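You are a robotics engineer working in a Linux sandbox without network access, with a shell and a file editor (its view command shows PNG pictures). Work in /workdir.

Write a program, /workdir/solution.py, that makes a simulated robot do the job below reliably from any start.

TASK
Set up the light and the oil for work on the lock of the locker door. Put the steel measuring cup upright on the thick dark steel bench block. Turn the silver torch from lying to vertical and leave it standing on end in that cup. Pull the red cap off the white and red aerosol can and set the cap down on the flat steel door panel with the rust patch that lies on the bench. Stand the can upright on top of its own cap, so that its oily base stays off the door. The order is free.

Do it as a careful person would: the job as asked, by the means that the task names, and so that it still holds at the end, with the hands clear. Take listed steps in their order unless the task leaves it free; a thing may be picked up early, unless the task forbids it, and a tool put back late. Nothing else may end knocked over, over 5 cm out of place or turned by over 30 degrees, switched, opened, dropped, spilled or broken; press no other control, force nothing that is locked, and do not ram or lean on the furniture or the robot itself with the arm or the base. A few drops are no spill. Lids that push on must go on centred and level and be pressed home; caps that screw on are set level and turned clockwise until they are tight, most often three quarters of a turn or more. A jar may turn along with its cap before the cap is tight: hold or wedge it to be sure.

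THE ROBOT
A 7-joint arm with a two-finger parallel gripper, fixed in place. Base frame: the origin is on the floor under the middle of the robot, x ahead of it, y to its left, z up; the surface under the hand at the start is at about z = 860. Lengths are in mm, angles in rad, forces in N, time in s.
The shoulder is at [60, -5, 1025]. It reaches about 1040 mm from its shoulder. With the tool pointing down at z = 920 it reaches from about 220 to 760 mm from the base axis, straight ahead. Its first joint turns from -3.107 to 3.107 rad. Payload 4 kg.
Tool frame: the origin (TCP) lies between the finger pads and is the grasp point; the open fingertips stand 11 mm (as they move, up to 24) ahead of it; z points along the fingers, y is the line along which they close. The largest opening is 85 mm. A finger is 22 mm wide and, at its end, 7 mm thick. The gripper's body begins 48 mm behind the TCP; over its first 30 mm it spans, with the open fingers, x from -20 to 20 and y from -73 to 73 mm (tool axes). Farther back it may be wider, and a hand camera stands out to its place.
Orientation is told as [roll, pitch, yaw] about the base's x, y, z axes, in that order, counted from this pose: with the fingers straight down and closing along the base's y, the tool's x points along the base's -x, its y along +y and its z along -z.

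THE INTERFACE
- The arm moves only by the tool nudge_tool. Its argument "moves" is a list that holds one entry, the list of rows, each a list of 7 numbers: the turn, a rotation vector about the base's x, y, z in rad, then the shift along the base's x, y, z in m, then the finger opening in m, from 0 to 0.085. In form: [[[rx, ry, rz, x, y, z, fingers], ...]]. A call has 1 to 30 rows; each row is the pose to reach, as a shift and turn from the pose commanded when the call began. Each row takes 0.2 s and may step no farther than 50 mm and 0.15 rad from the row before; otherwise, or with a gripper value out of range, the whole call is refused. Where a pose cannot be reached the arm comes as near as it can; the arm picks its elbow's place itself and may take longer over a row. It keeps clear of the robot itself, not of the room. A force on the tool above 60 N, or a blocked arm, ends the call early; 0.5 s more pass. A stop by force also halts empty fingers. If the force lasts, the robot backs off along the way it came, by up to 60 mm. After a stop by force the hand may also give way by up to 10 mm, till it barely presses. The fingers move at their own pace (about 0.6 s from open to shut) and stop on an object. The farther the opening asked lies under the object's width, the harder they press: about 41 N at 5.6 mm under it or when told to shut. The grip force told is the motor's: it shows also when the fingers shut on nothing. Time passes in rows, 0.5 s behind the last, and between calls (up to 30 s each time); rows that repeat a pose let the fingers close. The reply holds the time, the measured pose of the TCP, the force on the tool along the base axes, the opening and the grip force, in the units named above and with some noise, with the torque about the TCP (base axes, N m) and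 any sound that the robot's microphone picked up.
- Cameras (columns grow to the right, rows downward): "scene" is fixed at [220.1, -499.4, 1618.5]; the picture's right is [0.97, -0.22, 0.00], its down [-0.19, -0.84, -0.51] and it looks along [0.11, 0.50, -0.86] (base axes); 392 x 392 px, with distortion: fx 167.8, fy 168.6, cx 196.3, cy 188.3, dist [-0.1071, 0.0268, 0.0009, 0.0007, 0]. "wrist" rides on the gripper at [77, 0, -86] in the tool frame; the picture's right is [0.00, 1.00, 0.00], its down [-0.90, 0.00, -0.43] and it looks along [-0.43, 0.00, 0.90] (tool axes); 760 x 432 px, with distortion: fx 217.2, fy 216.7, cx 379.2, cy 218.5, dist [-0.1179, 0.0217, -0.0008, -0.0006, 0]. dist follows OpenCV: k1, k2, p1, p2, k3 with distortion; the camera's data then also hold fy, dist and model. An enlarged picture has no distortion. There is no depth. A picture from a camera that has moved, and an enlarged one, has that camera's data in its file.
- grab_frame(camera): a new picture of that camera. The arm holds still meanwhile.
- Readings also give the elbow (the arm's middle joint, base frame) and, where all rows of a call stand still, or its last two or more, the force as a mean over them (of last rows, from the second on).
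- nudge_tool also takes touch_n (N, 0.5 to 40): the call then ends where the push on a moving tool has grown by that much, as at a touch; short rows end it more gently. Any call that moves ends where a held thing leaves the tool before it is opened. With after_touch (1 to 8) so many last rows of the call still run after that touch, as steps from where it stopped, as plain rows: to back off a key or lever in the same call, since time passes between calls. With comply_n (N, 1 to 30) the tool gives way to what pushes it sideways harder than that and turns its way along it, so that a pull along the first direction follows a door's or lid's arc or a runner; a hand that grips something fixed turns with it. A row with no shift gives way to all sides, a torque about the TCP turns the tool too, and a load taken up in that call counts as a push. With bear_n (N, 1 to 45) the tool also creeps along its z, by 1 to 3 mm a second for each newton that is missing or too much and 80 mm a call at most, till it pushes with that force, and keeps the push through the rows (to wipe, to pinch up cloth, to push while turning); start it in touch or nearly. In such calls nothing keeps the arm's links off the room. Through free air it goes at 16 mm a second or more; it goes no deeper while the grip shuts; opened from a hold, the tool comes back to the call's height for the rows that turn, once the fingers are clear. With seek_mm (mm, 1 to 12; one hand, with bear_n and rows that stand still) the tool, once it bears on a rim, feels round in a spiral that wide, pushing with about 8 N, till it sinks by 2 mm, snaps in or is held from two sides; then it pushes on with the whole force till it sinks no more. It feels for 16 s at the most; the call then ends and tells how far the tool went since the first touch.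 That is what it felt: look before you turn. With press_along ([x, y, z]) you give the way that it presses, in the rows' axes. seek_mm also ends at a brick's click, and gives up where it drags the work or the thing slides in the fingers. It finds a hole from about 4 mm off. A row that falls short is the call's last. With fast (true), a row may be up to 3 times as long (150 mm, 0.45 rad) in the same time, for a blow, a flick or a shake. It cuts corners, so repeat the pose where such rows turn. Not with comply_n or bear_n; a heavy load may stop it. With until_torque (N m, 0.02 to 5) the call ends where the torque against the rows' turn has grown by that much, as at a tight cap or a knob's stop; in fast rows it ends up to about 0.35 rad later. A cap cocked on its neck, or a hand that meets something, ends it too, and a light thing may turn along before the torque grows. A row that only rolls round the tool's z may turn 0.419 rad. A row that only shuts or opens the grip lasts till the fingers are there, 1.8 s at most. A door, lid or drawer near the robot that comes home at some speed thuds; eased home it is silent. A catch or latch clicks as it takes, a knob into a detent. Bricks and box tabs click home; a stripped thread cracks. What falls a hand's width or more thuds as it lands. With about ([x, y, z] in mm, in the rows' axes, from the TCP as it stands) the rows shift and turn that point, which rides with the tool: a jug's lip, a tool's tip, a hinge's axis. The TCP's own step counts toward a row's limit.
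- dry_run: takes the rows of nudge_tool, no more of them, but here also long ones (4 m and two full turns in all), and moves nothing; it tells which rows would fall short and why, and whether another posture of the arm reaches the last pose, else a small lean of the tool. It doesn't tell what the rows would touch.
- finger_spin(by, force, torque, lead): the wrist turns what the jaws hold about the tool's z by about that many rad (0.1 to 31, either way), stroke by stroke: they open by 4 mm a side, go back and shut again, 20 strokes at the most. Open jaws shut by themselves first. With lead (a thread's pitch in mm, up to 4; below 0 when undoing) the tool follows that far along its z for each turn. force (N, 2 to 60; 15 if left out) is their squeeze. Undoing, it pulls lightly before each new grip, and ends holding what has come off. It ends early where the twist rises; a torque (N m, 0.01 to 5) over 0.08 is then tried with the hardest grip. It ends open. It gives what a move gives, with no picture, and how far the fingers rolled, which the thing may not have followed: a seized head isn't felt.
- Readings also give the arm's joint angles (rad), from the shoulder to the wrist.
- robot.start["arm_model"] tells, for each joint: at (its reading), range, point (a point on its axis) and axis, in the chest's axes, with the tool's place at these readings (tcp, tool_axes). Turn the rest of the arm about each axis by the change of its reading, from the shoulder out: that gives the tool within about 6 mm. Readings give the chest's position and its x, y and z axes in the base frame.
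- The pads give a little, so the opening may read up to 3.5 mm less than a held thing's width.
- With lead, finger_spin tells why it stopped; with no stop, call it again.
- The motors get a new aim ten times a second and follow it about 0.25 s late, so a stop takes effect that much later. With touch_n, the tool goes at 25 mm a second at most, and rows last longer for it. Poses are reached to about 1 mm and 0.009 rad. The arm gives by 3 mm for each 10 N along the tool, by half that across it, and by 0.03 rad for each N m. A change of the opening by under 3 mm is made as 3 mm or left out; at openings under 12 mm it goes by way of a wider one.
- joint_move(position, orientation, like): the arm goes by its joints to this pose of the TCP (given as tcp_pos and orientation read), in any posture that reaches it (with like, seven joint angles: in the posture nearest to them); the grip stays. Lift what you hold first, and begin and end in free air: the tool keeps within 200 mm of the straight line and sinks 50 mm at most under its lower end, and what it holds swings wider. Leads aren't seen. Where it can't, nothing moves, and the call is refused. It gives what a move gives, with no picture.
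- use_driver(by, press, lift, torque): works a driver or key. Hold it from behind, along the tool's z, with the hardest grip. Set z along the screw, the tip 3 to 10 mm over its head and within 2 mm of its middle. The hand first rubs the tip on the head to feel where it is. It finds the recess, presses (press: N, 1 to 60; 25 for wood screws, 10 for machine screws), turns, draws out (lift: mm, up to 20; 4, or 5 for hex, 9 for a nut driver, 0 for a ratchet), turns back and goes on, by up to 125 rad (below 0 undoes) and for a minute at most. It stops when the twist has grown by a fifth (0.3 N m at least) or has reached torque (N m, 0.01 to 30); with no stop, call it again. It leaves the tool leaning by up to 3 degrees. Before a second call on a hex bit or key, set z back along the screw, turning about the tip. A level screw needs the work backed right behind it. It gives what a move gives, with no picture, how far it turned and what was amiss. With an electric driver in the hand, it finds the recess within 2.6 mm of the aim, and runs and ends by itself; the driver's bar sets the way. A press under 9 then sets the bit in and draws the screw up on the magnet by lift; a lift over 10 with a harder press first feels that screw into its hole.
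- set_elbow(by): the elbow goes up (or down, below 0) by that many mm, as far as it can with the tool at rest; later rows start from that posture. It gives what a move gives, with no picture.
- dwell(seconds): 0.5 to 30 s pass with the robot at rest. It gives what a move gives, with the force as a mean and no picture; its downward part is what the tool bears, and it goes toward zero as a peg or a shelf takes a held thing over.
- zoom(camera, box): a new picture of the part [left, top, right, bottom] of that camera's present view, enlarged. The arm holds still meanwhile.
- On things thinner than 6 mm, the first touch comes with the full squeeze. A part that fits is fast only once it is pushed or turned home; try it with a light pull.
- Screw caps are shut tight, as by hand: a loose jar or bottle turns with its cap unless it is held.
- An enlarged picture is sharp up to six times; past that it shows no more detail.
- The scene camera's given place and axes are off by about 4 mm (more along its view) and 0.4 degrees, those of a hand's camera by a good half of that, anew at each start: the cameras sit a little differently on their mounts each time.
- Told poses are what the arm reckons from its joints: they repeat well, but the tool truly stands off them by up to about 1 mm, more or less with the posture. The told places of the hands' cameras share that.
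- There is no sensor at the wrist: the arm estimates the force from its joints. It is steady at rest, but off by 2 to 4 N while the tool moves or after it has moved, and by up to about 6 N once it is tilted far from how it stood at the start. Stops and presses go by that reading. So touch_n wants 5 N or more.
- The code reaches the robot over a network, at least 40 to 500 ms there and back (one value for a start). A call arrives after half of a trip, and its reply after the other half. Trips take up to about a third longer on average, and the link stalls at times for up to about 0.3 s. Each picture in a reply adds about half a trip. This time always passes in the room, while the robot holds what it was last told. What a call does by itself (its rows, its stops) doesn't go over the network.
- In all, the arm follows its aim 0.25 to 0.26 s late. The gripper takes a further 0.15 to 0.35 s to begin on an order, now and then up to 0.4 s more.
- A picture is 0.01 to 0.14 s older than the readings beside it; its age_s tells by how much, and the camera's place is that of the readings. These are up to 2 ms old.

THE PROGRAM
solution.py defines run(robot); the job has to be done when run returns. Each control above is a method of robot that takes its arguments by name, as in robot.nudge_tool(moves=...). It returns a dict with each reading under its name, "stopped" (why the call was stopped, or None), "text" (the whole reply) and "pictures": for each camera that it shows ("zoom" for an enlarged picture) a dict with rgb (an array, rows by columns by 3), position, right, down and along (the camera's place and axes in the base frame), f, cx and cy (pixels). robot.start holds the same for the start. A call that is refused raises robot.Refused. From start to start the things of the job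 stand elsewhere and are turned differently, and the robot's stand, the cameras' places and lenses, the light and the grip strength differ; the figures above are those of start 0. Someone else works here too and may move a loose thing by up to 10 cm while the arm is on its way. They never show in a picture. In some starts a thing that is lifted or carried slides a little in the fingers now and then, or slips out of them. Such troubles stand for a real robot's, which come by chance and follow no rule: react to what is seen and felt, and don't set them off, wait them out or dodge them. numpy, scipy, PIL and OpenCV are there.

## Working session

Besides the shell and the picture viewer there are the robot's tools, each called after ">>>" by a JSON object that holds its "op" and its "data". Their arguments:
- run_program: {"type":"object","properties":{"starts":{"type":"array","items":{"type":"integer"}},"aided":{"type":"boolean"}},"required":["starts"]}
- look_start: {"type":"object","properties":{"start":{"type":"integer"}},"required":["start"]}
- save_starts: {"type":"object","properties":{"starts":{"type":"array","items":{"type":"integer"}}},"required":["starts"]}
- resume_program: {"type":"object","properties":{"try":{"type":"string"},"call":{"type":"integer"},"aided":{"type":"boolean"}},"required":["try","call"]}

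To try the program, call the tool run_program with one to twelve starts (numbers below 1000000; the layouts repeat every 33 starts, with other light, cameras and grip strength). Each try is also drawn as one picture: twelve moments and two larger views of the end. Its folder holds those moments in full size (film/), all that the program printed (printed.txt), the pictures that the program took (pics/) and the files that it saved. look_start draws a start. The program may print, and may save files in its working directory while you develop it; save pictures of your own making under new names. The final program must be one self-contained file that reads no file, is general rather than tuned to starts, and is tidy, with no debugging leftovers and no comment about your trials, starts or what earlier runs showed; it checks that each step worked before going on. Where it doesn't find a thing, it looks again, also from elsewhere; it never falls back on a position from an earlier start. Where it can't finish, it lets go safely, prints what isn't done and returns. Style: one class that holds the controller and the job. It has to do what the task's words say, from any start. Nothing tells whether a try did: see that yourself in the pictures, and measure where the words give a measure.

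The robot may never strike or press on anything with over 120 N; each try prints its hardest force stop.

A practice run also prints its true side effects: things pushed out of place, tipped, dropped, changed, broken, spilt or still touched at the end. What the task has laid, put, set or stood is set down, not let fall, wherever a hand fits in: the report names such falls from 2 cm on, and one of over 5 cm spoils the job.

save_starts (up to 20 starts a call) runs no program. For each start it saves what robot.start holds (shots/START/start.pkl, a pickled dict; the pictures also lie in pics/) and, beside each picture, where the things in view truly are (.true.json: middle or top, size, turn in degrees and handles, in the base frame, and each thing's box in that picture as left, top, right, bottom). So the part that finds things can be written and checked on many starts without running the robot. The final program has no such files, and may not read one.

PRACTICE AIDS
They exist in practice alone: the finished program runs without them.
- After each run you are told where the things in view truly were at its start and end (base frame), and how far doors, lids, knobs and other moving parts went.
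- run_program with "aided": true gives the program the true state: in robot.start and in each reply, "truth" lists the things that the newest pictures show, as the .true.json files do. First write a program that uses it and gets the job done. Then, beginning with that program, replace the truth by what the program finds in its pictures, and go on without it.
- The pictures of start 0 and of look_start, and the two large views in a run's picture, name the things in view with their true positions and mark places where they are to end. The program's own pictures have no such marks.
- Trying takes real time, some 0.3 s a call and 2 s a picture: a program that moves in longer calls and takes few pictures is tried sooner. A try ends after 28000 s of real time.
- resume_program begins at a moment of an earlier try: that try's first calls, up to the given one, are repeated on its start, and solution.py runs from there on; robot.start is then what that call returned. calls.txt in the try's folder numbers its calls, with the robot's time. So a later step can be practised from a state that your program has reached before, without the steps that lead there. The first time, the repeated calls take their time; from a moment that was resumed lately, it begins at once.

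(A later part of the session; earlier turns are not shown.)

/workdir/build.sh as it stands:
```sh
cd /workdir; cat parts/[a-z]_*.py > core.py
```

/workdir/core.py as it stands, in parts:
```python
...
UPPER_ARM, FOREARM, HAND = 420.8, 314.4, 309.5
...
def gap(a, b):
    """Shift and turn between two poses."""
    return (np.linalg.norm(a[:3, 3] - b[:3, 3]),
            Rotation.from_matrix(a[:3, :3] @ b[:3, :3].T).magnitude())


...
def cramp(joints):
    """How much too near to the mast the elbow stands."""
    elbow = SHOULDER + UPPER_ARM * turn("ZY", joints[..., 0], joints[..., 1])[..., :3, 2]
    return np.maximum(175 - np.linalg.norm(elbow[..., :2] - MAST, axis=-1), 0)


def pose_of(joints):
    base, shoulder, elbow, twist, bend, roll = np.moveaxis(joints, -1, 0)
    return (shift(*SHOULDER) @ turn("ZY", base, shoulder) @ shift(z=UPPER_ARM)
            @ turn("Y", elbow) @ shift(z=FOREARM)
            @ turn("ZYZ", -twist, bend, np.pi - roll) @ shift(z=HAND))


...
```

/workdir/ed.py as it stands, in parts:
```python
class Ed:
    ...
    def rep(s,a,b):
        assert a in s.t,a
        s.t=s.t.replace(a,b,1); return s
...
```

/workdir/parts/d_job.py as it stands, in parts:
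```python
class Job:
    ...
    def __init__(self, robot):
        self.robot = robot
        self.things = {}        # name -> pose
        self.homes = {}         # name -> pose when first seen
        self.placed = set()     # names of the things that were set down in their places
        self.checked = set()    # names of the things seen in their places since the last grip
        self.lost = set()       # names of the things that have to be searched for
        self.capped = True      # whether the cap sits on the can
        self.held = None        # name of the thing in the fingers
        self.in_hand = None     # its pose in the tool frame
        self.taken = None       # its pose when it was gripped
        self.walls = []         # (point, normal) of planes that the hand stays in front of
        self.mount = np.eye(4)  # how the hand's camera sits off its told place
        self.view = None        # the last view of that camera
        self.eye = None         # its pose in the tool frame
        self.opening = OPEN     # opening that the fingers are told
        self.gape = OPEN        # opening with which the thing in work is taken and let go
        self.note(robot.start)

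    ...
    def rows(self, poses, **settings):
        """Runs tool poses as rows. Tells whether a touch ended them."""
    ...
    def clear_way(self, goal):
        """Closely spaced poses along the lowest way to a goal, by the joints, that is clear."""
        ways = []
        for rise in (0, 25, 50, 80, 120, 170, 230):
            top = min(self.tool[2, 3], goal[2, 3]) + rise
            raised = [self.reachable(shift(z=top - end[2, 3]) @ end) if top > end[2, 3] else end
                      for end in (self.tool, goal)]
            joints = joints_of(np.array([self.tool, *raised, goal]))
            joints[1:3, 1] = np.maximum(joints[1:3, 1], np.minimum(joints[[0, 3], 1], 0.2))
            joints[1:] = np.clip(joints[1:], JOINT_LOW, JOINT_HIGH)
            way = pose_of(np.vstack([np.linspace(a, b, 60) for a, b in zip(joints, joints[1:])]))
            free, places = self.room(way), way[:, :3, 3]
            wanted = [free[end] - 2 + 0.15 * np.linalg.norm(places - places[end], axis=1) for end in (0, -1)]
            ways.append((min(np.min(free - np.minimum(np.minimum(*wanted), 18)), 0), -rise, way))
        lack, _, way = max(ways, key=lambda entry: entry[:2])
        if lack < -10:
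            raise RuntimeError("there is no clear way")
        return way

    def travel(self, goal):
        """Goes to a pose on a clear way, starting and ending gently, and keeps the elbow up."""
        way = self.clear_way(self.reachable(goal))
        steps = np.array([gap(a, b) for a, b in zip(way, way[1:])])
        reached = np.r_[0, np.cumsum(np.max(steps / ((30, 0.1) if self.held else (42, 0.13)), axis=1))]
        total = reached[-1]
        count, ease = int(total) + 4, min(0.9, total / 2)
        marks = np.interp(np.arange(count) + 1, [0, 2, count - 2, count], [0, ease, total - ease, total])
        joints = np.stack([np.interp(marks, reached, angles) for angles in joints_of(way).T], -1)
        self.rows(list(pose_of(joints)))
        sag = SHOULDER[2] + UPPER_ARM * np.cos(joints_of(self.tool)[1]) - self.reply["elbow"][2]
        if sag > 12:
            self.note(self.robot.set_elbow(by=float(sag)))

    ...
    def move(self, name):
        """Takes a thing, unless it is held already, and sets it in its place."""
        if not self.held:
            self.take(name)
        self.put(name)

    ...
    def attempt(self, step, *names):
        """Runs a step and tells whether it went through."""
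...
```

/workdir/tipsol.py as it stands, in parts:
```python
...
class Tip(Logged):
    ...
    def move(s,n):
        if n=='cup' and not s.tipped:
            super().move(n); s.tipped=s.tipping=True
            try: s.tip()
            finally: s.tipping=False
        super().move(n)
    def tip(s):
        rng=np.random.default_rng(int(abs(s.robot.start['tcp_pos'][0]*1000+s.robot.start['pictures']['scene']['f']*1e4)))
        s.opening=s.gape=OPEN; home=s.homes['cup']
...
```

```bash
cd /workdir && sed -n 810,1190p core.py
```

```text
                              (door[:3, 3] + TO_LOCKER * behind, -behind)]
            if len(self.things) == len(SHAPES):
                break

    def align(self, views):
        """Fits the camera's mounting error and the places of the things to views of them at rest."""
        things = {name: pose for name, pose in self.things.items() if name != "can"}
        self.mount, things = calibrate(views, things)
        self.things.update(things)
        if "cap" in things:
            self.things["can"] = things["cap"] @ shift(z=-CAP_SEAT)

    def search(self, name):
        """Looks from high up for a thing that is not where it was thought to be."""
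        last = self.things[name]
        self.lost.add(name)
        if name == "cap" and self.capped:
            guesses = [shift(*last[:2, 3], BENCH + CAP_SEAT)]
        else:
            below = shift(*last[:2, 3], BENCH)
            heights = [0] + [HEIGHT[slab] for slab in SLABS if name not in SLABS]
            guesses = [below @ shift(z=height) @ rest for height in heights for rest in RESTS[name]]
            guesses += [below @ lean for lean in LEANS if name == "torch"]
            if name in ("cap", "can", "torch"):
                other, height = ("can", CAP_SEAT) if name == "cap" else (SUPPORT[name], SEAT[name])
                if other in self.things:
                    guesses.append(shift(*self.things[other][:3, 3]) @ shift(z=height))
        views = []
        for view in self.views_round(middle_of(name, last)):
            views.append(view)
            if len(views) >= 3 and self.locate(views, name, guesses, 350 if len(views) < 5 else 700):
                return
        raise RuntimeError(f"the {name} is nowhere to be seen")

    def shown(self, points, tool, things):
        """Which points the hand's camera would see from a tool pose."""
        return visible({**self.view, "pose": tool @ self.eye, "spheres": self.spheres(tool)}, points, things)

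    def in_sight(self, name, tool):
        """The share of a thing that it would see."""
        others = {other: tool @ self.in_hand if other == self.held else pose
                  for other, pose in self.things.items() if other != name}
        return self.shown(apply(self.things[name], SHAPES[name][0]), tool, others).mean()

    def go_to_see(self, name, poses, costs):
        """Goes to that one of the tool poses which shows a thing best for its cost."""
        poses = np.array([self.reachable(pose) for pose in poses])
        costs = costs + np.minimum(self.strain(poses), 5) + np.maximum(15 - self.room(poses), 0) / 5
        best = min(np.argsort(costs)[:30],
                   key=lambda index: costs[index] - 10 * min(self.in_sight(name, poses[index]), 0.6))
        self.travel(poses[best])
        self.look()

    # ---------------------------------------------------------------- choosing grips and places

    @staticmethod
    def strain(poses):
        """A cost that grows as the elbow nears the mast and the joints their limits; endless past these."""
        joints = joints_of(poses)
        margin = np.minimum(joints - JOINT_LOW, JOINT_HIGH - joints)
        cost = (np.maximum(0.35 - margin, 0) ** 2).sum(-1) * 8 + 0.15 * np.abs(joints[..., [3, 5]]).sum(-1)
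        return np.where(margin.min(-1) > 0, cost + cramp(joints) / 50, np.inf)

    def crowding(self, poses, name):
        """A cost that grows as the hand nears other things on its way to a grip; endless if they meet."""
        back = np.array([shift(z=-z) for z in (0, 35, 70)])
        skip = (name, "door", self.capped and "can") if name == "cap" else (name,)
        free = self.clearance(poses[:, None] @ back, self.gape, skip, floor=BENCH - 8).min(-1)
        return np.where(free > 3, (np.maximum(30 - free, 0) / 15) ** 2, np.inf)

    def grips_of(self, name):
        """Tool poses in the thing's frame, with their costs."""
        spins = (0, np.pi)
        if name == "cap" and self.capped:
            return options((shift(z=CAP_GRIP) @ facing(a), 0) for a in around(24))
        if name == "cap" and upright(self.things[name]):
            return options((shift(z=28) @ facing(a, tilt), 2 * tilt)
                           for a in around(24) for tilt in (0, 0.25, 0.5))
        if name == "cap":
            return options((shift(z=26) @ facing(a, 0.75) @ turn("Z", spin), 0)
                           for a in around(24) for spin in spins)
        if tipped(name, self.things[name]):
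            return options((shift(z=27) @ facing(a, tilt), 0)
                           for a in around(24) if np.cos(a) > 0.2 for tilt in (0.85, 1.0, 1.15, 1.3))
        if name == "cup":
            return options((turn("Z", a) @ shift(35, 0, 42) @ facing(side), np.cos(a) / 2)
                           for a in around(24) if np.cos(a) < 0.6 for side in (np.pi / 2, -np.pi / 2))
        if name == "can":
            return options((shift(z=103) @ facing(a, tilt) @ turn("Z", spin) @ shift(z=-3),
                            2 * abs(tilt - 0.9) + 3 * (spin == 0))
                           for a in around(24) for tilt in (0.8, 0.9, 1.05, 1.2) for spin in spins)
        return options((shift(z=87) @ facing(a, tilt) @ turn("Z", spin) @ shift(z=-depth),
                        1.5 * abs(tilt - 1.1) + 0.2 * depth + (spin == 0))
                       for a in around(48) for tilt in (1.0, 1.15, 1.3, 1.45, 1.6, 1.75, 1.95, 2.15)
                       for spin in spins for depth in (6, 8, 10))

    def goals_of(self, name):
        """Poses in which the thing may end, with their costs."""
        seat = self.things[SUPPORT[name]] @ shift(z=SEAT[name])
        heading = azimuth(seat[:3, 3])
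        if name == "cap":
            spots = [(seat @ shift(x, y), (x / 120) ** 2 + (y / 50) ** 2)
                     for x in (-70, -35, 0, 35, 70) for y in (-54, -42, -28, 0, 28, 42, 54)]
            return options((shift(*spot[:3, 3]) @ turn("ZYZ", heading, -lean, a), cost + 40 * lean)
                           for spot, cost in spots for lean in (0, 0.025, 0.05, 0.1, 0.2) for a in around(12))
        handle_away = name == "cup" and upright(self.things[name])
        return options((shift(*seat[:3, 3]) @ turn("Z", heading + a), (1 - np.cos(a)) * handle_away)
                       for a in around(24))

    def homes_of(self, name):
        """Poses in which the thing may be put back, with their costs."""
        return options((self.homes[name] @ turn("Z", a), 1 - np.cos(a))
                       for a in around(48) if name != "cup" or np.cos(a) > 0.9)

    def plan(self, name, goals, goal_costs):
        """The cheapest pair of a grip and one of the goals for a thing, held or not, if there is one."""
        if self.held:
            grips, costs = np.linalg.inv(self.in_hand)[None], np.zeros(1)
        else:
            grips, costs = self.grips_of(name)
            costs += self.strain(self.things[name] @ grips) + self.crowding(self.things[name] @ grips, name)
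            best = np.argsort(costs)[:100]
            grips, costs = grips[best], costs[best]
        places = goals @ grips[:, None]
        swing = np.abs(joints_of(places) - joints_of(self.things[name] @ grips)[:, None]).sum(-1)
        total = (costs[:, None] + goal_costs + self.strain(places) + 0.1 * swing).ravel()
        best = np.argsort(total)[:3000]
        total = total[best] + self.crowding(places.reshape(-1, 4, 4)[best], name)
        if not np.isfinite(total.min()):
            return None
        grip, goal = divmod(best[total.argmin()], len(goals))
        return grips[grip], goals[goal]

    # ---------------------------------------------------------------- taking and setting down

    def approach(self, name, grip):
        """Brings the open fingers round a thing, looking again on the way. Tells whether it stayed put."""
        self.travel(self.things[name] @ grip @ shift(z=-100))
        self.look()
        moved = self.spot(name)
        if moved < 20:
            self.straight(self.things[name] @ grip @ shift(z=-55))
            self.look()
            moved = self.spot(name)
            if moved < 10:
                pick = self.things[name] @ grip
                self.straight(pick @ shift(z=-45))
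                if not self.straight(pick, step=5, touch_n=TOUCH) or gap(self.tool, pick)[0] < 4:
                    self.look()
                    moved = self.spot(name, FAINT if tipped(name, self.things[name]) else 2 * FAINT)
                    if moved < 8:
                        self.straight(pick)
                        self.things[name] = pick @ np.linalg.inv(grip)
                        return True
            self.straight(self.tool @ shift(z=-70))
        if moved > 30:
            self.search(name)
        return False

    def grip(self, name, opening):
        in_hand = np.linalg.inv(self.tool) @ self.things[name]
        self.fingers(opening)
        if not self.gripping(name):
            raise RuntimeError(f"the fingers missed the {name}")
        self.held, self.in_hand, self.taken = name, in_hand, self.things[name]
        self.placed.discard(name)
        self.checked.clear()

    def take(self, name):
        """Grips a thing so that it can be set in its place, and lifts it."""
        if name in self.lost:
            self.search(name)
        for _ in range(5):
            self.opening = self.gape = OPEN if tipped(name, self.things[name]) else OPENING[name]
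            plan = self.plan(name, *self.goals_of(name)) or self.plan(name, *self.homes_of(name))
            if not plan:
                raise RuntimeError(f"there is no grip for the {name}")
            if self.approach(name, plan[0]):
                break
        else:
            raise RuntimeError(f"the fingers cannot get round the {name}")
        top = self.tool[2, 3] + LIFT
        if name == "cap" and self.capped:
            self.pull_cap()
            self.opening = SHUT[name]
        else:
            self.grip(name, SHUT[name])
        self.straight(shift(z=top - self.tool[2, 3]) @ self.tool, step=10)
        self.look()

    def pull_cap(self):
        """Pries the cap off: as the fingers shut on it, their tips push the can's shoulder away."""
        pick = shift(z=BENCH + CAP_SEAT + CAP_GRIP - self.tool[2, 3]) @ self.tool
        for offset in CAP_TRIES:
            if "pop" in self.reply["text"]:     # it came loose only as the fingers opened
                offset = CAP_TRIES[-1]
            self.straight(shift(z=offset) @ pick)
            self.grip("cap", 0.0)
            if offset > 1 or "pop" in self.reply["text"]:
                before, start = self.look(), self.tool
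                self.straight(shift(z=16) @ start, step=3)
                if can_stayed(before, self.look(), self.things["can"], self.tool @ np.linalg.inv(start)):
                    self.capped = False
                    return
                self.straight(shift(z=-1) @ start, step=2, touch_n=TOUCH)
            self.held = None
            self.things["cap"] = self.things["can"] @ shift(z=CAP_SEAT)
            self.fingers(80.0)
        raise RuntimeError("the cap does not come off")

    def carry(self, name):
        """Brings the held thing to where its support shows. Gives its goal, if any, in that one's frame."""
        below = SUPPORT[name]
        for _ in range(5):
            known, plan = self.things[below], self.plan(name, *self.goals_of(name))
            if not plan or not self.done(below):
                return None
            grip, goal = plan
            over = shift(z=OVER[name]) @ goal @ grip
            axes = turn("Z", np.arctan2(over[1, 2], over[0, 2]))[:3, :3]
            asides = box((0, -60, -120, -180), (0, -70, 70, -130, 130), (25, 60))
            self.go_to_see(below, [shift(*axes @ aside) @ over for aside in asides],
                           np.linalg.norm(asides, axis=1) / 100)
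            moved = self.spot(below, FAINT)
            if moved < 20 and self.done(below):
                return np.linalg.inv(known) @ goal
            if moved == np.inf:
                self.search(below)
        raise RuntimeError(f"the {below} does not stay in place")

    def put(self, name):
        """Sets the held thing down on its support, aiming anew from each look, and lets go."""
        below, goal = SUPPORT[name], self.carry(name)
        if goal is None:
            self.put_back(name)
            raise RuntimeError(f"the {name} needs a new grip")

        def place():
            return self.things[below] @ goal @ np.linalg.inv(self.in_hand)

        if gap(self.tool, shift(z=OVER[name]) @ place())[0] > 30:
            self.travel(shift(z=OVER[name]) @ place())
            self.look()
        self.straight(shift(z=OVER[name]) @ place())
        for tries in range(4):
            self.straight(shift(z=OVER[name] / 2) @ place(), step=10)
            self.look()
            if self.in_sight(below, self.tool) > 0.25 and self.spot(below, FAINT) > 12:
                self.straight(shift(z=OVER[name]) @ self.tool)
                raise RuntimeError(f"the {below} has moved")
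            self.straight(shift(z=OVER[name] / 2 - 2) @ place())
            touched = self.straight(shift(z=-16) @ place(), step=2, touch_n=TOUCH)
            self.look()
            off = np.linalg.inv(self.things[below] @ goal) @ self.things[name]
            if (touched and -12 < off[2, 3] < 20 and off[2, 2] > np.cos(0.05 + 0.03 * tries)
                    and np.hypot(*off[:2, 3]) < min(0.7 * PLAY[name][1], 15) + 2 * tries):
                break
            self.straight(shift(z=10) @ self.tool)
        else:
            self.straight(shift(z=OVER[name]) @ self.tool)
            raise RuntimeError(f"the {name} does not come to stand on the {below}")
        pose = self.things[name]
        self.release(shift(*pose[:2, 3], self.things[below][2, 3] + SEAT[name]) @ level(pose))
        self.check(name)

    def put_back(self, name):
        """Sets the held thing down where it was first seen, or else where it was taken from."""
        grip, goal = self.plan(name, *self.homes_of(name)) or (np.linalg.inv(self.in_hand), self.taken)
        self.travel(shift(z=LIFT) @ goal @ grip)
        self.straight(shift(z=-15) @ goal @ grip, step=3, touch_n=TOUCH)
        self.release(goal)

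    def release(self, pose):
        """Lets the held thing come to rest at a pose, draws the hand back and looks."""
        name, self.held = self.held, None
        self.things[name] = pose
        self.fingers(self.gape)
        self.straight(self.tool @ shift(z=-100), step=12)
        self.look()

    def check(self, name):
        """Sees whether a thing that was set down stands in its place, from elsewhere if need be."""
        below = SUPPORT[name]
        self.placed.discard(name)
        if self.spot(name) == np.inf:
            self.go_round(name)
            if self.spot(name) == np.inf:
                self.search(name)
        if self.in_sight(below, self.tool) > 0.25:
            self.spot(below, FAINT)
        self.placed.add(name)
        self.checked.add(name)
        if not self.done(name):
            self.placed.discard(name)
            raise RuntimeError(f"the {name} is not in its place")

    def go_round(self, name):
        """Looks at a thing aslant, from another side."""
        middle = middle_of(name, self.things[name])
        poses = np.array([shift(*middle) @ facing(a, 0.7) @ turn("Z", spin) @ shift(z=-190)
                          for a in around(16) for spin in (0, np.pi)])
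        swing = np.abs(joints_of(poses) - joints_of(self.tool)).sum(-1)
        self.go_to_see(name, poses, 0.3 * swing + 5 * (swing < 0.8))

    # ---------------------------------------------------------------- the job

    def done(self, name):
        """Whether a thing was set down in its place and, as last seen, still stands there."""
        if name in SLABS:
            return name in self.things
        if name not in self.placed:
            return False
        offset = (np.linalg.inv(self.things[SUPPORT[name]] @ shift(z=SEAT[name])) @ self.things[name])[:3, 3]
        return upright(self.things[name]) and all(np.abs(offset) < (*PLAY[name], 4))

    def recover(self, name):
        """Draws the empty hand back after a mishap; the thing then has to be searched for."""
        if not self.held:
            self.lost.add(name)
            self.fingers(max(self.gape, self.reply["width"]))
            if self.tool[2, 3] < HIGH - 40:
                self.straight(shift(z=30) @ self.tool @ shift(z=-70))
            elif self.swivelled():
                self.unwind(self.perch(azimuth(self.homes[name][:3, 3]), 450, 0))

    def move(self, name):
        """Takes a thing, unless it is held already, and sets it in its place."""
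        if not self.held:
            self.take(name)
        self.put(name)

    def inspect(self, name):
        """Sees whether a thing still stands in its place after the work on others."""
        self.go_round(name)
        self.check(name)

    def let_go(self):
        """Lowers what is still in the fingers until it rests, and leaves it there."""
        if self.held:
            drop = lowest(self.held, self.things[self.held]) - BENCH + 10
            self.straight(shift(z=-drop) @ self.tool, step=4, touch_n=TOUCH)
            self.release(self.things[self.held])

    def attempt(self, step, *names):
        """Runs a step and tells whether it went through."""
        try:
            step(*names)
        except (RuntimeError, self.robot.Refused) as error:
            print(f"{step.__name__}: {error}")
            return False
        return True

    def run(self):
        """Moves whatever is not in its place yet, until all is done or keeps going wrong."""
        for _ in range(3):
            if len(self.things) < len(SHAPES):
                self.attempt(self.survey)
        self.homes = dict(self.things)
        mishaps = dict.fromkeys(SUPPORT, 0)
        for _ in range(40):
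            due = [name for name, below in SUPPORT.items()
                   if name in self.things and self.done(below) and not self.done(name) and mishaps[name] < 6]
            stale = [name for name in ("can", "torch")
                     if self.done(name) and name not in self.checked and mishaps[name] < 6]
            if self.held and mishaps[self.held] < 9:
                name, step = self.held, self.move if self.held in due else self.put_back
            elif not self.held and (due or stale):
                name, step = (due[0], self.move) if due else (stale[0], self.inspect)
            else:
                break
            if not self.attempt(step, name):
                mishaps[name] += 2 if name in self.lost else 1
                self.attempt(self.recover, name)
        self.attempt(self.let_go)
        for name, below in SUPPORT.items():
            if not self.done(name):
                print(f"Not done: the {name} does not stand on the {below}.")


def run(robot):
    Job(robot).run()
```

```bash
cd /workdir && cp tipsol.py solution.py && cat sm.py lg.sh && cat dev.py
```

```text
# one compact summary for each try of a run
import sys,glob,re,numpy as np
for d in sorted(glob.glob('runs/%s_start*'%sys.argv[1]),key=lambda d:int(d.split('start')[1])):
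    L=open(d+'/log.txt').read().split('\n'); out=[]; low={}; closes=0
    for l in L:
        l=re.sub(r' q \[[^]]*\]| F \[[^]]*\]|stopped in row','',l).replace(', ',',').strip()
        m=re.match(r'SEE (\S+) (\w+) ([\d.]+) m([-\d.]+)',l)
        if m:
            k=m[2]; low[k]=min(low.get(k,(9,'')),(float(m[3]),m[1].split('.')[-1][:4]))
        if 'pull_cap grip fingers' in l:
            closes+=1
            if 'pop' in l: out.append('pop%d@%s'%(closes,re.search(r',([\d.]+)\]',l)[1]))
        if l.startswith('PULL'): out.append(l)
        if re.search('WRONG|UNSEEN|PRINT|FAILED|Error|FOREARM|left the tool|out of reach|snap|thud',l): out.append('\n   '+l[:150])
        elif 'MOVED' in l and (not re.search(r'(grip|release) fingers',l) or max(map(abs,eval(re.search(r'MOVED \w+ (\[.*?\])',l)[1])))>5): out.append('\n   '+re.sub(r'\[.*?\] +w.*?MOVED','MOVED',l,count=1)[:130])
        elif 'SLID' in l: out.append('slid'+l[l.index('|')+1:][:4])
    print(d[5:],' '.join('%s%.2f%s'%(k,*v) for k,v in low.items()),*out[:int(sys.argv[2]) if sys.argv[2:] else 16])
# log lines of a try between two calls
awk -v a=$2 -v b=$3 '$1+0>0{n=$1} n>=a&&n<=b' runs/$1/log.txt | sed -E 's/ q \[[^]]*\]//; s/, /,/g; s/stopped in row//' | grep -vE '^[0-9]+ zoom wrist *$' | cut -c1-170
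import sys, pickle, builtins, traceback, os
sys.path.insert(0,'/workdir')
import numpy as np
from core import *
import core
_log=open('log.txt','a',buffering=1)
def log(*a): builtins.print(*a,file=_log)
NAMES={'measuring cup':'cup','steel bench block':'block','torch':'torch','penetrating oil can':'can','locker box door panel':'door','lid':'cap'}
def tpose(t):
    n=NAMES[t['name']]; c=np.array(t['centre'],float); y=np.radians(t['yaw'])
    if n=='door': return shift(c[0],c[1],c[2]-10)@turn('ZYZ',y,0,0)
    if n=='cup' and t['tilt']>60: return shift(*c)@turn('ZY',y,0.25)@shift(-43.5,0,0)@shift(z=-26)
    if n=='cup': return shift(*c)@turn('ZYZ',y,0,0)@shift(-43.5,0,-26)
    if n=='torch':
        if c[2]<935 and t['tilt']>10: return shift(c[0],c[1],879)@turn('ZY',y,np.pi/2-0.055)@shift(0,0,-83.5)
        return shift(*c)@turn('ZY',y,-np.radians(t['tilt']))@shift(z=-3)@turn('Y',np.pi/2-0.055)@shift(0,0,-83.5)
    return shift(*c)@turn('ZYZ',y,0,0)@shift(z=-HEIGHT[n]/2)
SKIP=('time','tcp_pos','orientation','wrist_force','ft_torque','width','grasp_force','joint angles','elbow','chest position','chest axes','mean force',"joints allow a turn about the tool's z of")
class Spy:
    def __init__(s,robot):
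        s.r=robot; s.start=robot.start; s.Refused=robot.Refused; s.job=None; s.n=0; s.inh=(None,0); s.truth={}; s.pics=[]; s.take(robot.start,'start')
    def take(s,r,tag):
        s.moved=''
        for t in r.get('truth',[]):
            if t['name'] in NAMES:
                n=NAMES[t['name']]; o=s.truth.get(n); s.truth[n]=t
                if o and n!=(s.job and s.job.held) and (np.abs(np.subtract(o['centre'],t['centre'])).max()>2 or abs(o['tilt']-t['tilt'])>2 or abs((o['yaw']-t['yaw']+180)%360-180)>(4 if n!='torch' or t['tilt']<60 else 999)):
                    s.moved+=' MOVED %s %s dy%d t%d'%(n,np.subtract(t['centre'],o['centre']).astype(int).tolist(),(t['yaw']-o['yaw']+180)%360-180,t['tilt'])
        now={NAMES[t['name']]:t for t in r.get('truth',[]) if t['name'] in NAMES}
        for k,p in (r.get('pictures') or {}).items():
            s.pics.append(dict(p,kind=k,tag=tag,call=s.n,truth=now,reading={a:(r if 'tcp_pos' in r else s.job.reply if s.job else s.start)[a] for a in ('tcp_pos','orientation','width')},held=s.job and s.job.held,things=s.job and dict(s.job.things),mount=s.job.mount if s.job else np.eye(4)))
        return now
    def __getattr__(s,k):
        f=getattr(s.r,k)
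        def g(**a):
            r=f(**a); s.n+=1
            who=' '.join(x.name for x in traceback.extract_stack()[-6:-1] if x.name not in ('run','rows','<module>','g','attempt','move','go'))
            now=s.take(r,who)
            if k=='dry_run': return r
            h=s.job and s.job.held; x=''
            if h and h in now:
                T=shift(*r['tcp_pos'])@turn('ZYX',*r['orientation'][::-1])@np.diag([-1.,1,-1,1]) if 'tcp_pos' in r else s.job.tool
                x='| %s in hand %s y%d t%d'%(h,((np.array(now[h]['centre'])-T[:3,3])@T[:3,:3]).round(0),now[h]['yaw'],now[h]['tilt'])
            if h and h in now:
                v=(np.array(now[h]['centre'])-T[:3,3])@T[:3,:3]
                if s.inh[0]==h and np.abs(v-s.inh[1]).max()>2.5: x+=' SLID %s'%(v-s.inh[1]).round(0)
                s.inh=(h,v)
            elif not h: s.inh=(None,0)
            x+=s.moved
            if 'elbow' in r and 'can' in s.truth and s.truth['can']['tilt']<20 and h not in ('can','cap'):
                T=shift(*r['tcp_pos'])@turn('ZYX',*r['orientation'][::-1])@np.diag([-1.,1,-1,1])
                P=np.linspace(T[:3,3]-309*T[:3,2],r['elbow'],12)-s.truth['can']['centre']
                d=np.hypot(np.maximum(np.hypot(P[:,0],P[:,1])-33,0),np.maximum(P[:,2]-81,0)).min()-46
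                if d<50: x+=' FOREARM %d'%d
            if k in ('zoom','grab_frame'): log('%d %s %s'%(s.n,k,a.get('camera')),x)
            else: log('%d t%.0f %s'%(s.n,r['time'],who[-24:]),[round(v) for v in r['tcp_pos'][:2]]+r['tcp_pos'][2:],'q',np.round(r['joint angles'],1).tolist(),'F',[round(v) for v in r['wrist_force']],'w',r['width'],round(r['grasp_force']),(r['stopped'] or '')[:28],x,*[l for l in r['text'].split('\n') if l.split(':')[0] not in SKIP and not l.startswith(('stopped','truth'))])
            return r
        return g
    def save(s):
        import cv2
        for p in s.pics: p['rgb']=cv2.imencode('.png',p['rgb'])[1]
        pickle.dump(s.pics,open('views.pkl','wb'))
def err(n,T,t):
    G=tpose(t); mid=np.array([0,0,HEIGHT[n]/2,1]); d=(T@mid-G@mid)[:3]
    if n in('cap','can','torch'): a=np.degrees(np.arccos(np.clip(T[2,2],-1,1)))-t['tilt'] if n!='torch' else np.degrees(np.arccos(np.clip(T[:3,2]@G[:3,2],-1,1))) if t['centre'][2]<935 or T[2,2]>.9 and t['tilt']>80 else 0
    else:
        a=np.degrees(np.arctan2(T[1,0],T[0,0])-np.arctan2(G[1,0],G[0,0])); p=360 if n=='cup' else 180; a=(a+p/2)%p-p/2
    return d,a
def caller(): return '.'.join(x.name for x in traceback.extract_stack()[-6:-2] if x.name not in ('run','attempt','move','go','<module>','spot','locate','look','_run','main'))
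REC=[]; _ev=core.evidence
def _rec(views,name,things):
    x=_ev(views,name,things); REC.append((x,x,things[name])); return x
core.evidence=_rec
class Logged(Job):
    def off(s,n):
        t=s.robot.truth.get(n)
        if not t or n not in s.things: return ''
        if n=='cup' and t['tilt']>60:
            T=s.things[n]; d=(T@[43.5,0,26,1])[:3]-t['centre']; return 'lying err %s%s'%(d.round(1).tolist(),' WRONG' if np.abs(d).max()>7.5 else '')
        d,a=err(n,s.things[n],t); return 'err %s %.0f%s'%(d.round(1).tolist(),a,' WRONG' if np.abs(d).max()>7.5 or abs(a)>8 else '')
    def locate(s,views,n,guesses,reach,least=SURE):
        REC.clear(); ok=super().locate(views,n,guesses,reach,least); s.found=REC+[(0,0,None)]; F=sorted(s.found,key=lambda e:-e[0]); b=F[0]
        o=[e for e in F[1:] if e[2] is None or apart(n,e[2],b[2])>12] or [(0,0)]
        log('  SEE',caller(),n,'%.2f m%.2f'%(b[1],b[0]-o[0][0]),s.off(n),'' if ok else 'UNSEEN'); return ok
    def look(s):
        v=super().look()
        if s.held: log('  HAND',caller(),s.held,'%.2f'%evidence([v],s.held,s.things),s.off(s.held))
        return v
    def align(s,views):
        super().align(views); log('  MOUNT',s.mount[:3,3].round(1),*[n+' '+s.off(n) for n in s.things if n!='can'])
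def go(cls,robot):
    core.print=lambda *a:(log('PRINT',*a),builtins.print(*a))
    spy=Spy(robot); job=cls(spy); spy.job=job
    try: job.run()
    except Exception as e:
        log('FAILED',traceback.format_exc()[-700:]); builtins.print('FAILED',repr(e))
    spy.save()
```

>>> {"op": "run_program", "data": {"starts": [17,24,8,21], "aided": true}}

```text
start 17: the program ran to its end; ended at 158 s after 104 calls; force stops 0; side effects: none; picture: runs/039_start17/film.png
truly, at the start (base frame, mm): measuring cup middle [517.0, 97.0, 886.0], turned 77.0 degrees; steel bench block middle [121.0, 441.0, 885.0], turned -38.0 degrees; torch middle [744.0, -203.0, 882.0], turned -176.0 degrees; penetrating oil can middle [361.0, 367.0, 941.0], turned -177.0 degrees; locker box door panel middle [466.0, 504.0, 870.0], turned -47.0 degrees; lid middle [361.0, 367.0, 1013.0], turned -177.0 degrees
truly, at the end (base frame, mm): measuring cup middle [116.0, 482.0, 936.0], turned 96.0 degrees; steel bench block middle [121.0, 441.0, 885.0], turned -38.0 degrees; torch middle [744.0, -203.0, 882.0], turned -176.0 degrees; penetrating oil can middle [466.0, 503.0, 1006.0], turned 164.0 degrees; locker box door panel middle [466.0, 504.0, 870.0], turned -47.0 degrees; lid middle [466.0, 504.0, 903.0], turned -151.0 degrees; sanding block middle [261.0, 686.0, 875.0], turned 40.0 degrees; left bench drawer middle [290.0, 410.0, 728.0], slid to 0.0 (shut 0.0, open 320.0)
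truly, parts that move: locker box door stop turns from -45 (shut) to 60 (open) degrees: 40 at the start, 40 to 40 on the way, 40 at the end; left fixing tab turns from 0 (shut) to 60 (open) degrees: 50 at the start, 50 to 50 on the way, 50 at the end; left bench drawer slides from 0 (shut) to 320 (open) mm: 0 at the start, 0 to 0 on the way, 0 at the end; locker box door lock barrel turns from 0 (shut) to 360 (open) degrees: -0 at the start, -0 to -0 on the way, 0 at the end; locker box hinge turns from 0 (shut) to 95 (open) degrees: 0 at the start, 0 to 0 on the way, 0 at the end; middle bench drawer slides from 0 (shut) to 320 (open) mm: 0 at the start, 0 to 0 on the way, 0 at the end; right fixing tab turns from 0 (shut) to 60 (open) degrees: 50 at the start, 50 to 50 on the way, 50 at the end
move: the arm fell short
recover: the arm fell short
move: there is no clear way
recover: the arm fell short
move: there is no clear way
recover: the arm fell short
move: there is no clear way
recover: the arm fell short
move: there is no clear way
recover: the arm fell short
inspect: there is no clear way
recover: the arm fell short
inspect: there is no clear way
recover: the arm fell short
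inspect: there is no clear way
recover: the arm fell short
inspect: there is no clear way
recover: the arm fell short
Not done: the torch does not stand on the cup.

start 24: the program ran to its end; ended at 292 s after 157 calls; force stops 0; side effects: none; picture: runs/039_start24/film.png
truly, at the start (base frame, mm): measuring cup middle [492.0, 110.0, 886.0], turned -57.0 degrees; steel bench block middle [172.0, 460.0, 885.0], turned -49.0 degrees; torch middle [716.0, -90.0, 882.0], turned -73.0 degrees; penetrating oil can middle [337.0, 350.0, 941.0], turned -106.0 degrees; locker box door panel middle [430.0, 610.0, 870.0], turned -47.0 degrees; lid middle [337.0, 350.0, 1013.0], turned -106.0 degrees
truly, at the end (base frame, mm): measuring cup middle [172.0, 502.0, 936.0], turned 90.0 degrees; steel bench block middle [172.0, 460.0, 885.0], turned -49.0 degrees; torch middle [171.0, 460.0, 997.0], turned 141.0 degrees; penetrating oil can middle [411.0, 591.0, 1006.0], turned -142.0 degrees; locker box door panel middle [430.0, 610.0, 870.0], turned -47.0 degrees; lid middle [410.0, 590.0, 903.0], turned -85.0 degrees; locker box door stop middle [583.0, 665.0, 985.0], turned to 40.0 degrees (shut -45.0, open 60.0); spare locker key middle [527.0, 407.0, 862.0], turned 25.0 degrees; left fixing tab middle [673.0, 702.0, 1125.0], turned to 50.0 degrees (shut 0.0, open 60.0); locker box hinge middle [770.0, 480.0, 985.0], turned to 0.0 degrees (shut 0.0, open 95.0); screw tray middle [626.0, 343.0, 869.0], turned -45.0 degrees; right fixing tab middle [836.0, 539.0, 1125.0], turned to 50.0 degrees (shut 0.0, open 60.0); steel locker box middle [769.0, 631.0, 987.0], turned -45.0 degrees
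truly, parts that move: locker box door stop turns from -45 (shut) to 60 (open) degrees: 40 at the start, 40 to 40 on the way, 40 at the end; left bench drawer slides from 0 (shut) to 320 (open) mm: 0 at the start, 0 to 0 on the way, 0 at the end; middle bench drawer slides from 0 (shut) to 320 (open) mm: 0 at the start, 0 to 0 on the way, 0 at the end; locker box door lock barrel turns from 0 (shut) to 360 (open) degrees: -0 at the start, -0 to -0 on the way, 0 at the end; left fixing tab turns from 0 (shut) to 60 (open) degrees: 50 at the start, 50 to 50 on the way, 50 at the end; locker box hinge turns from 0 (shut) to 95 (open) degrees: 0 at the start, 0 to 0 on the way, 0 at the end; right fixing tab turns from 0 (shut) to 60 (open) degrees: 50 at the start, 50 to 50 on the way, 50 at the end; vice jaw slides from 0 (shut) to 80 (open) mm: 0 at the start, 0 to 0 on the way, 0 at the end

start 8: the program ran to its end; ended at 308 s after 168 calls; force stops 0; side effects: none; picture: runs/039_start8/film.png
truly, at the start (base frame, mm): measuring cup middle [486.0, -231.0, 886.0], turned 8.0 degrees; steel bench block middle [582.0, 323.0, 885.0], turned -112.0 degrees; torch middle [464.0, -513.0, 882.0], turned 114.0 degrees; penetrating oil can middle [446.0, -52.0, 941.0], turned 74.0 degrees; locker box door panel middle [785.0, 76.0, 870.0], turned -92.0 degrees; lid middle [446.0, -52.0, 1013.0], turned 74.0 degrees
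truly, at the end (base frame, mm): measuring cup middle [618.0, 346.0, 936.0], turned 32.0 degrees; steel bench block middle [582.0, 323.0, 885.0], turned -112.0 degrees; torch middle [582.0, 325.0, 997.0], turned 82.0 degrees; penetrating oil can middle [756.0, 43.0, 1006.0], turned 134.0 degrees; locker box door panel middle [785.0, 76.0, 870.0], turned -92.0 degrees; lid middle [757.0, 42.0, 903.0], turned 92.0 degrees; spare locker key middle [710.0, -135.0, 862.0], turned -20.0 degrees; locker box door stop middle [933.0, 8.0, 985.0], turned to 40.0 degrees (shut -45.0, open 60.0); hinge screw middle [714.0, -211.0, 865.0], turned -70.0 degrees; hinge screw middle [757.0, -214.0, 865.0], turned -150.0 degrees; left fixing tab middle [1022.0, -30.0, 1125.0], turned to 50.0 degrees (shut 0.0, open 60.0); hinge screw middle [751.0, -246.0, 865.0], turned 10.0 degrees; screw tray middle [735.0, -250.0, 869.0], turned -90.0 degrees; locker box hinge middle [934.0, -255.0, 985.0], turned to 0.0 degrees (shut 0.0, open 95.0); right fixing tab middle [1022.0, -260.0, 1125.0], turned to 50.0 degrees (shut 0.0, open 60.0); steel locker box middle [1040.0, -148.0, 987.0], turned -90.0 degrees
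truly, parts that move: left bench drawer slides from 0 (shut) to 320 (open) mm: 0 at the start, 0 to 0 on the way, 0 at the end; middle bench drawer slides from 0 (shut) to 320 (open) mm: 0 at the start, 0 to 0 on the way, 0 at the end; locker box door stop turns from -45 (shut) to 60 (open) degrees: 40 at the start, 40 to 40 on the way, 40 at the end; left fixing tab turns from 0 (shut) to 60 (open) degrees: 50 at the start, 50 to 50 on the way, 50 at the end; locker box hinge turns from 0 (shut) to 95 (open) degrees: 0 at the start, 0 to 0 on the way, 0 at the end; right fixing tab turns from 0 (shut) to 60 (open) degrees: 50 at the start, 50 to 50 on the way, 50 at the end; locker box door lock barrel turns from 0 (shut) to 360 (open) degrees: -0 at the start, -0 to -0 on the way, -0 at the end; right bench drawer slides from 0 (shut) to 320 (open) mm: 0 at the start, 0 to 0 on the way, 0 at the end

start 21: the program ran to its end; ended at 278 s after 161 calls; force stops 0; side effects: none; picture: runs/039_start21/film.png
truly, at the start (base frame, mm): measuring cup middle [345.0, 223.0, 886.0], turned -45.0 degrees; steel bench block middle [199.0, 444.0, 885.0], turned -40.0 degrees; torch middle [557.0, 23.0, 882.0], turned -97.0 degrees; penetrating oil can middle [484.0, 160.0, 941.0], turned -66.0 degrees; locker box door panel middle [431.0, 539.0, 870.0], turned -47.0 degrees; lid middle [484.0, 160.0, 1013.0], turned -66.0 degrees
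truly, at the end (base frame, mm): measuring cup middle [203.0, 485.0, 936.0], turned 86.0 degrees; steel bench block middle [199.0, 444.0, 885.0], turned -40.0 degrees; torch middle [201.0, 441.0, 997.0], turned 137.0 degrees; penetrating oil can middle [431.0, 537.0, 1006.0], turned 4.0 degrees; locker box door panel middle [431.0, 539.0, 870.0], turned -47.0 degrees; lid middle [431.0, 537.0, 903.0], turned -27.0 degrees; locker box door stop middle [584.0, 594.0, 985.0], turned to 40.0 degrees (shut -45.0, open 60.0); left fixing tab middle [673.0, 631.0, 1125.0], turned to 50.0 degrees (shut 0.0, open 60.0); spare locker key middle [527.0, 336.0, 862.0], turned 25.0 degrees; locker box hinge middle [770.0, 409.0, 985.0], turned to 0.0 degrees (shut 0.0, open 95.0); screw tray middle [626.0, 272.0, 869.0], turned -45.0 degrees; right fixing tab middle [836.0, 468.0, 1125.0], turned to 50.0 degrees (shut 0.0, open 60.0); steel locker box middle [769.0, 560.0, 987.0], turned -45.0 degrees
truly, parts that move: locker box hinge turns from 0 (shut) to 95 (open) degrees: 0 at the start, 0 to 0 on the way, 0 at the end; middle bench drawer slides from 0 (shut) to 320 (open) mm: 0 at the start, 0 to 0 on the way, 0 at the end; locker box door stop turns from -45 (shut) to 60 (open) degrees: 40 at the start, 40 to 40 on the way, 40 at the end; left fixing tab turns from 0 (shut) to 60 (open) degrees: 50 at the start, 50 to 50 on the way, 50 at the end; locker box door lock barrel turns from 0 (shut) to 360 (open) degrees: -0 at the start, -0 to -0 on the way, -0 at the end; right fixing tab turns from 0 (shut) to 60 (open) degrees: 50 at the start, 50 to 50 on the way, 50 at the end
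```

```bash
cd /workdir && cp core_034.py solution.py && grep TIP runs/039_*/log.txt; python3 sm.py 039 8; sed -E 's/, /,/g' runs/039_start17/log.txt | awk '$1+0>0{n=$1} n>=78' | grep -vE '^[0-9]+ zoom wrist *$' | cut -c1-260 | head -50
```

```text
runs/039_start21/log.txt:TIPPED mouth 319 [339. 315. 897.] [ 0.18 -0.95 -0.25]
runs/039_start24/log.txt:TIPPED mouth 102 [408. 247. 897.] [ 0.69  0.68 -0.25]
runs/039_start8/log.txt:TIPPED mouth 178 [516.  29. 897.] [-0.04  0.97 -0.25]
039_start8 cap0.45chec door0.85put block0.49carr cup0.34chec torch0.33chec can0.54appr pop3@1005.3 
   89 t148 tip approach travel [606,236,977.5] w 85.1 0   FOREARM 28 
   90 t150 tip approach travel [606,236,977.7] w 85.1 0   FOREARM 28 
   92 t152 tip approach straight [595,273,958.6] w 85.1 0   FOREARM 7 
   94 t154 tip approach straight [593,282,955.6] w 85.1 0   FOREARM 9 
   95 t158 tip approach straight [581,321,937.6] w 85.1 0   FOREARM 16 
   97 t159 tip approach straight [581,321,936.8] w 85.1 0   FOREARM 14 
   98 t161 tip grip fingers [581,321,936.9] w 77.3 28   FOREARM 13
039_start17 cap0.59chec door0.81carr block0.83surv cup0.46chec torch0.45surv can0.71chec pop2@1007.0 
   86 t139 tip approach travel [65,383,1062.5] w 85.3 0   out of reach,approached as far as the arm can: row 12 (row 12: the arm would meet the robot's b 
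   PRINT move: the arm fell short 
   88 t141 recover straight [51,375,1085.6] w 85.3 0   out of reach,approached as far as the arm can: row 2 (row 2: the arm would meet the robot's body;  
   PRINT recover: the arm fell short 
   PRINT move: there is no clear way 
   90 t143 recover straight [51,375,1085.1] w 85.3 0   out of reach,approached as far as the arm can: row 1 (row 1: the arm would meet the robot's body;  
   PRINT recover: the arm fell short
039_start21 cap0.53chec door0.77put block0.60carr cup0.37appr torch0.37chec can0.60chec pop2@1006.6
039_start24 cap0.57surv door0.65surv block0.55carr cup0.21appr torch0.40chec can0.70chec pop1@1007.8
78 t122 put straight [135,406,964.6] q [1.3,0.3,-0.1,1.8,-0.0,0.9,-1.0] F [2,0,0] w 4.7 24  | cup in hand [ 14. -75.  23.] y96 t1
79 zoom wrist | cup in hand [ 14. -75.  23.] y96 t1
  HAND put cup 0.48 err [1.1,0.7,0.7] 1
  SEE put block 0.92 m0.52 err [0.7,-1.0,0.0] -1 
80 t123 put straight [133,406,963.3] q [1.3,0.3,-0.1,1.8,-0.0,0.9,-1.0] F [1,1,0] w 4.7 24  | cup in hand [ 13. -76.  23.] y96 t1
81 t126 put straight [134,406,951.2] q [1.3,0.3,-0.1,1.9,-0.0,0.9,-1.0] F [2,1,0] w 4.7 23 stopped in row 9: the force  | cup in hand [ 13. -75.  22.] y97 t1
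82 zoom wrist | cup in hand [ 13. -75.  22.] y97 t1
  HAND put cup 0.45 err [-0.1,1.0,0.5] 0
83 t128 put release fingers [134,406,951.3] q [1.3,0.3,-0.1,1.9,-0.0,0.9,-1.0] F [2,2,-1] w 34.1 0  
84 t130 put release straight [135,395,1051.3] q [1.3,0.2,-0.1,1.7,-0.0,1.2,-1.0] F [0,0,-1] w 34.1 0  
  SEE put.check cup 0.46 m0.06 err [-1.0,0.4,0.0] -1 
  SEE put.check block 0.88 m0.41 err [0.6,-1.2,0.0] -0 
86 t139 tip approach travel [65,383,1062.5] q [1.3,0.6,-1.4,2.0,1.2,1.9,-2.4] F [3,0,1] w 85.3 0   out of reach,approached as far as the arm can: row 12 (row 12: the arm would meet the robot's body; short by 17.0 mm and 0.087 rad)
PRINT move: the arm fell short
87 t140 recover fingers [66,383,1062.7] q [1.3,0.6,-1.4,2.0,1.2,1.9,-2.4] F [3,0,1] w 85.3 0  
88 t141 recover straight [51,375,1085.6] q [1.3,0.6,-1.5,1.9,1.2,2.0,-2.5] F [2,-2,-1] w 85.3 0   out of reach,approached as far as the arm can: row 2 (row 2: the arm would meet the robot's body; short by 8.0 mm and 0.0 rad)
PRINT recover: the arm fell short
PRINT move: there is no clear way
89 t143 recover fingers [51,375,1085.1] q [1.3,0.6,-1.5,1.9,1.2,2.0,-2.5] F [3,-2,-1] w 85.3 0  
90 t143 recover straight [51,375,1085.1] q [1.3,0.6,-1.5,1.9,1.2,2.0,-2.5] F [3,-2,-1] w 85.3 0   out of reach,approached as far as the arm can: row 1 (row 1: the arm would meet the robot's body; short by 18.0 mm and 0.0 rad)
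PRINT recover: the arm fell short
PRINT move: there is no clear way
91 t145 recover fingers [51,375,1085.1] q [1.3,0.6,-1.5,1.9,1.2,2.0,-2.5] F [3,-2,-1] w 85.3 0  
92 t145 recover straight [51,375,1085.1] q [1.3,0.6,-1.5,1.9,1.2,2.0,-2.5] F [3,-2,-1] w 85.3 0   out of reach,approached as far as the arm can: row 1 (row 1: the arm would meet the robot's body; short by 18.0 mm and 0.0 rad)
PRINT recover: the arm fell short
PRINT move: there is no clear way
93 t147 recover fingers [51,375,1085.1] q [1.3,0.6,-1.5,1.9,1.2,2.0,-2.5] F [3,-2,-1] w 85.3 0  
94 t147 recover straight [51,375,1085.1] q [1.3,0.6,-1.5,1.9,1.2,2.0,-2.5] F [3,-2,-1] w 85.3 0   out of reach,approached as far as the arm can: row 1 (row 1: the arm would meet the robot's body; short by 18.0 mm and 0.0 rad)
PRINT recover: the arm fell short
PRINT move: there is no clear way
95 t149 recover fingers [51,375,1085.1] q [1.3,0.6,-1.5,1.9,1.2,2.0,-2.5] F [3,-2,0] w 85.3 0  
96 t150 recover straight [51,375,1085.1] q [1.3,0.6,-1.5,1.9,1.2,2.0,-2.5] F [3,-2,-1] w 85.3 0   out of reach,approached as far as the arm can: row 1 (row 1: the arm would meet the robot's body; short by 18.0 mm and 0.0 rad)
PRINT recover: the arm fell short
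PRINT inspect: there is no clear way
97 t151 recover fingers [51,375,1085.1] q [1.3,0.6,-1.5,1.9,1.2,2.0,-2.5] F [3,-2,0] w 85.3 0  
98 t152 recover straight [51,375,1085.1] q [1.3,0.6,-1.5,1.9,1.2,2.0,-2.5] F [3,-2,0] w 85.3 0   out of reach,approached as far as the arm can: row 1 (row 1: the arm would meet the robot's body; short by 18.0 mm and 0.0 rad)
PRINT recover: the arm fell short
PRINT inspect: there is no clear way
99 t153 recover fingers [51,375,1085.1] q [1.3,0.6,-1.5,1.9,1.2,2.0,-2.5] F [3,-2,-1] w 85.3 0  
100 t154 recover straight [51,375,1085.1] q [1.3,0.6,-1.5,1.9,1.2,2.0,-2.5] F [3,-2,-1] w 85.3 0   out of reach,approached as far as the arm can: row 1 (row 1: the arm would meet the robot's body; short by 18.0 mm and 0.0 rad)
PRINT recover: the arm fell short
PRINT inspect: there is no clear way
101 t155 recover fingers [51,375,1085.1] q [1.3,0.6,-1.5,1.9,1.2,2.0,-2.5] F [3,-2,0] w 85.3 0  
102 t156 recover straight [51,375,1085.1] q [1.3,0.6,-1.5,1.9,1.2,2.0,-2.5] F [3,-2,-1] w 85.3 0   out of reach,approached as far as the arm can: row 1 (row 1: the arm would meet the robot's body; short by 18.0 mm and 0.0 rad)
PRINT recover: the arm fell short
PRINT inspect: there is no clear way
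103 t157 recover fingers [51,375,1085.1] q [1.3,0.6,-1.5,1.9,1.2,2.0,-2.5] F [3,-2,0] w 85.3 0  
104 t158 recover straight [51,375,1085.1] q [1.3,0.6,-1.5,1.9,1.2,2.0,-2.5] F [2,-2,0] w 85.3 0   out of reach,approached as far as the arm can: row 1 (row 1: the arm would meet the robot's body; short by 18.0 mm and 0.0 rad)
PRINT recover: the arm fell short
PRINT Not done: the torch does not stand on the cup.
```

```bash
cd /workdir && cat ed.py; ls parts; for r in 026 027 028 029 030 031 032 033 034 035 036 037 038 039; do echo -n "$r: "; cat runs/${r}_*/printed.txt 2>/dev/null | grep -cE "fell short|no clear way"; done; grep -n "strain" parts/*.py
```

```text
class Ed:
    def __init__(s,f): s.f='/workdir/'+f; s.t=open(s.f).read()
    def rep(s,a,b):
        assert a in s.t,a
        s.t=s.t.replace(a,b,1); return s
    def cut(s,a,b,new):
        i=s.t.index(a); j=s.t.index(b,i+1) if b else len(s.t); s.t=s.t[:i]+new+s.t[j:]; return s
    def __enter__(s): return s
    def __exit__(s,e,*a):
        if not e: open(s.f,'w').write(s.t)
a_head.py
b_shapes.py
c_see.py
d_job.py
026: 0
027: 0
028: 0
029: 0
030: 0
031: 0
032: 0
033: 0
034: 0
035: 0
036: 0
037: 0
038: 39
039: 18
parts/d_job.py:250:        poses = poses[(self.room(poses) > 20) & (self.strain(poses) < 1.5)]
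parts/d_job.py:333:        costs = costs + np.minimum(self.strain(poses), 5) + np.maximum(15 - self.room(poses), 0) / 5
parts/d_job.py:342:    def strain(poses):
parts/d_job.py:406:            costs += self.strain(self.things[name] @ grips) + self.crowding(self.things[name] @ grips, name)
parts/d_job.py:411:        total = (costs[:, None] + goal_costs + self.strain(places) + 0.1 * swing).ravel()
```

```bash
cd /workdir && cp core.py core_039.py && python3 - <<'E'
from ed import Ed
with Ed('parts/d_job.py') as e:
    e.rep('''        self.mount = np.eye(4) ''','''        self.shunned = []       # tool poses that the arm could not get to
        self.mount = np.eye(4) ''')
    e.rep('''        if lack < -10:
            raise''','''        if lack < -10:
            self.shunned.append(goal)
            raise''')
    e.rep('''        """Goes to a pose on a clear way, starting and ending gently, and keeps the elbow up."""
''','''        """Goes to a pose on a clear way, gently at both ends; comes back if the arm falls short."""
''')
    e.rep('''        self.rows(list(pose_of(joints)))
''','''        poses = [self.tool, *pose_of(joints)]
        try:
            self.rows(poses[1:])
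        except RuntimeError:
            if "out of reach" in self.reply["text"]:
                self.shunned.append(goal)
                self.rows(poses[np.argmin([np.dot(gap(self.tool, pose), (1, 200)) for pose in poses])::-1])
            raise
''')
    e.rep('''    @staticmethod
    def strain(poses):''','''    def strain(self, poses):''')
    e.rep('''        return np.where(margin.min(-1) > 0, cost + cramp(joints) / 50, np.inf)''','''        for pose in self.shunned:
            wrists = np.linalg.norm(((poses - pose) @ (0, 0, -HAND, 1))[..., :3], axis=-1)
            cost += np.maximum(8 - wrists / 25, 0)
        return np.where(margin.min(-1) > 0, cost + cramp(joints) / 50, np.inf)''')
with Ed('tipsol.py') as e:
    e.rep('''        if n=='cup' and not s.tipped:
            super().move(n); s.tipped=s.tipping=True
            try: s.tip()
            finally: s.tipping=False
''','''        if n=='cup' and not s.tipped:
            super().move(n); s.tipped=s.tipping=True
            try:
                for _ in range(3):
                    if s.attempt(s.tip): break
            finally: s.tipping=False
''')
E
sh build.sh; awk 'length>112' core.py; python3 -c "import core"; cp tipsol.py solution.py
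```

```text
(no output)
```

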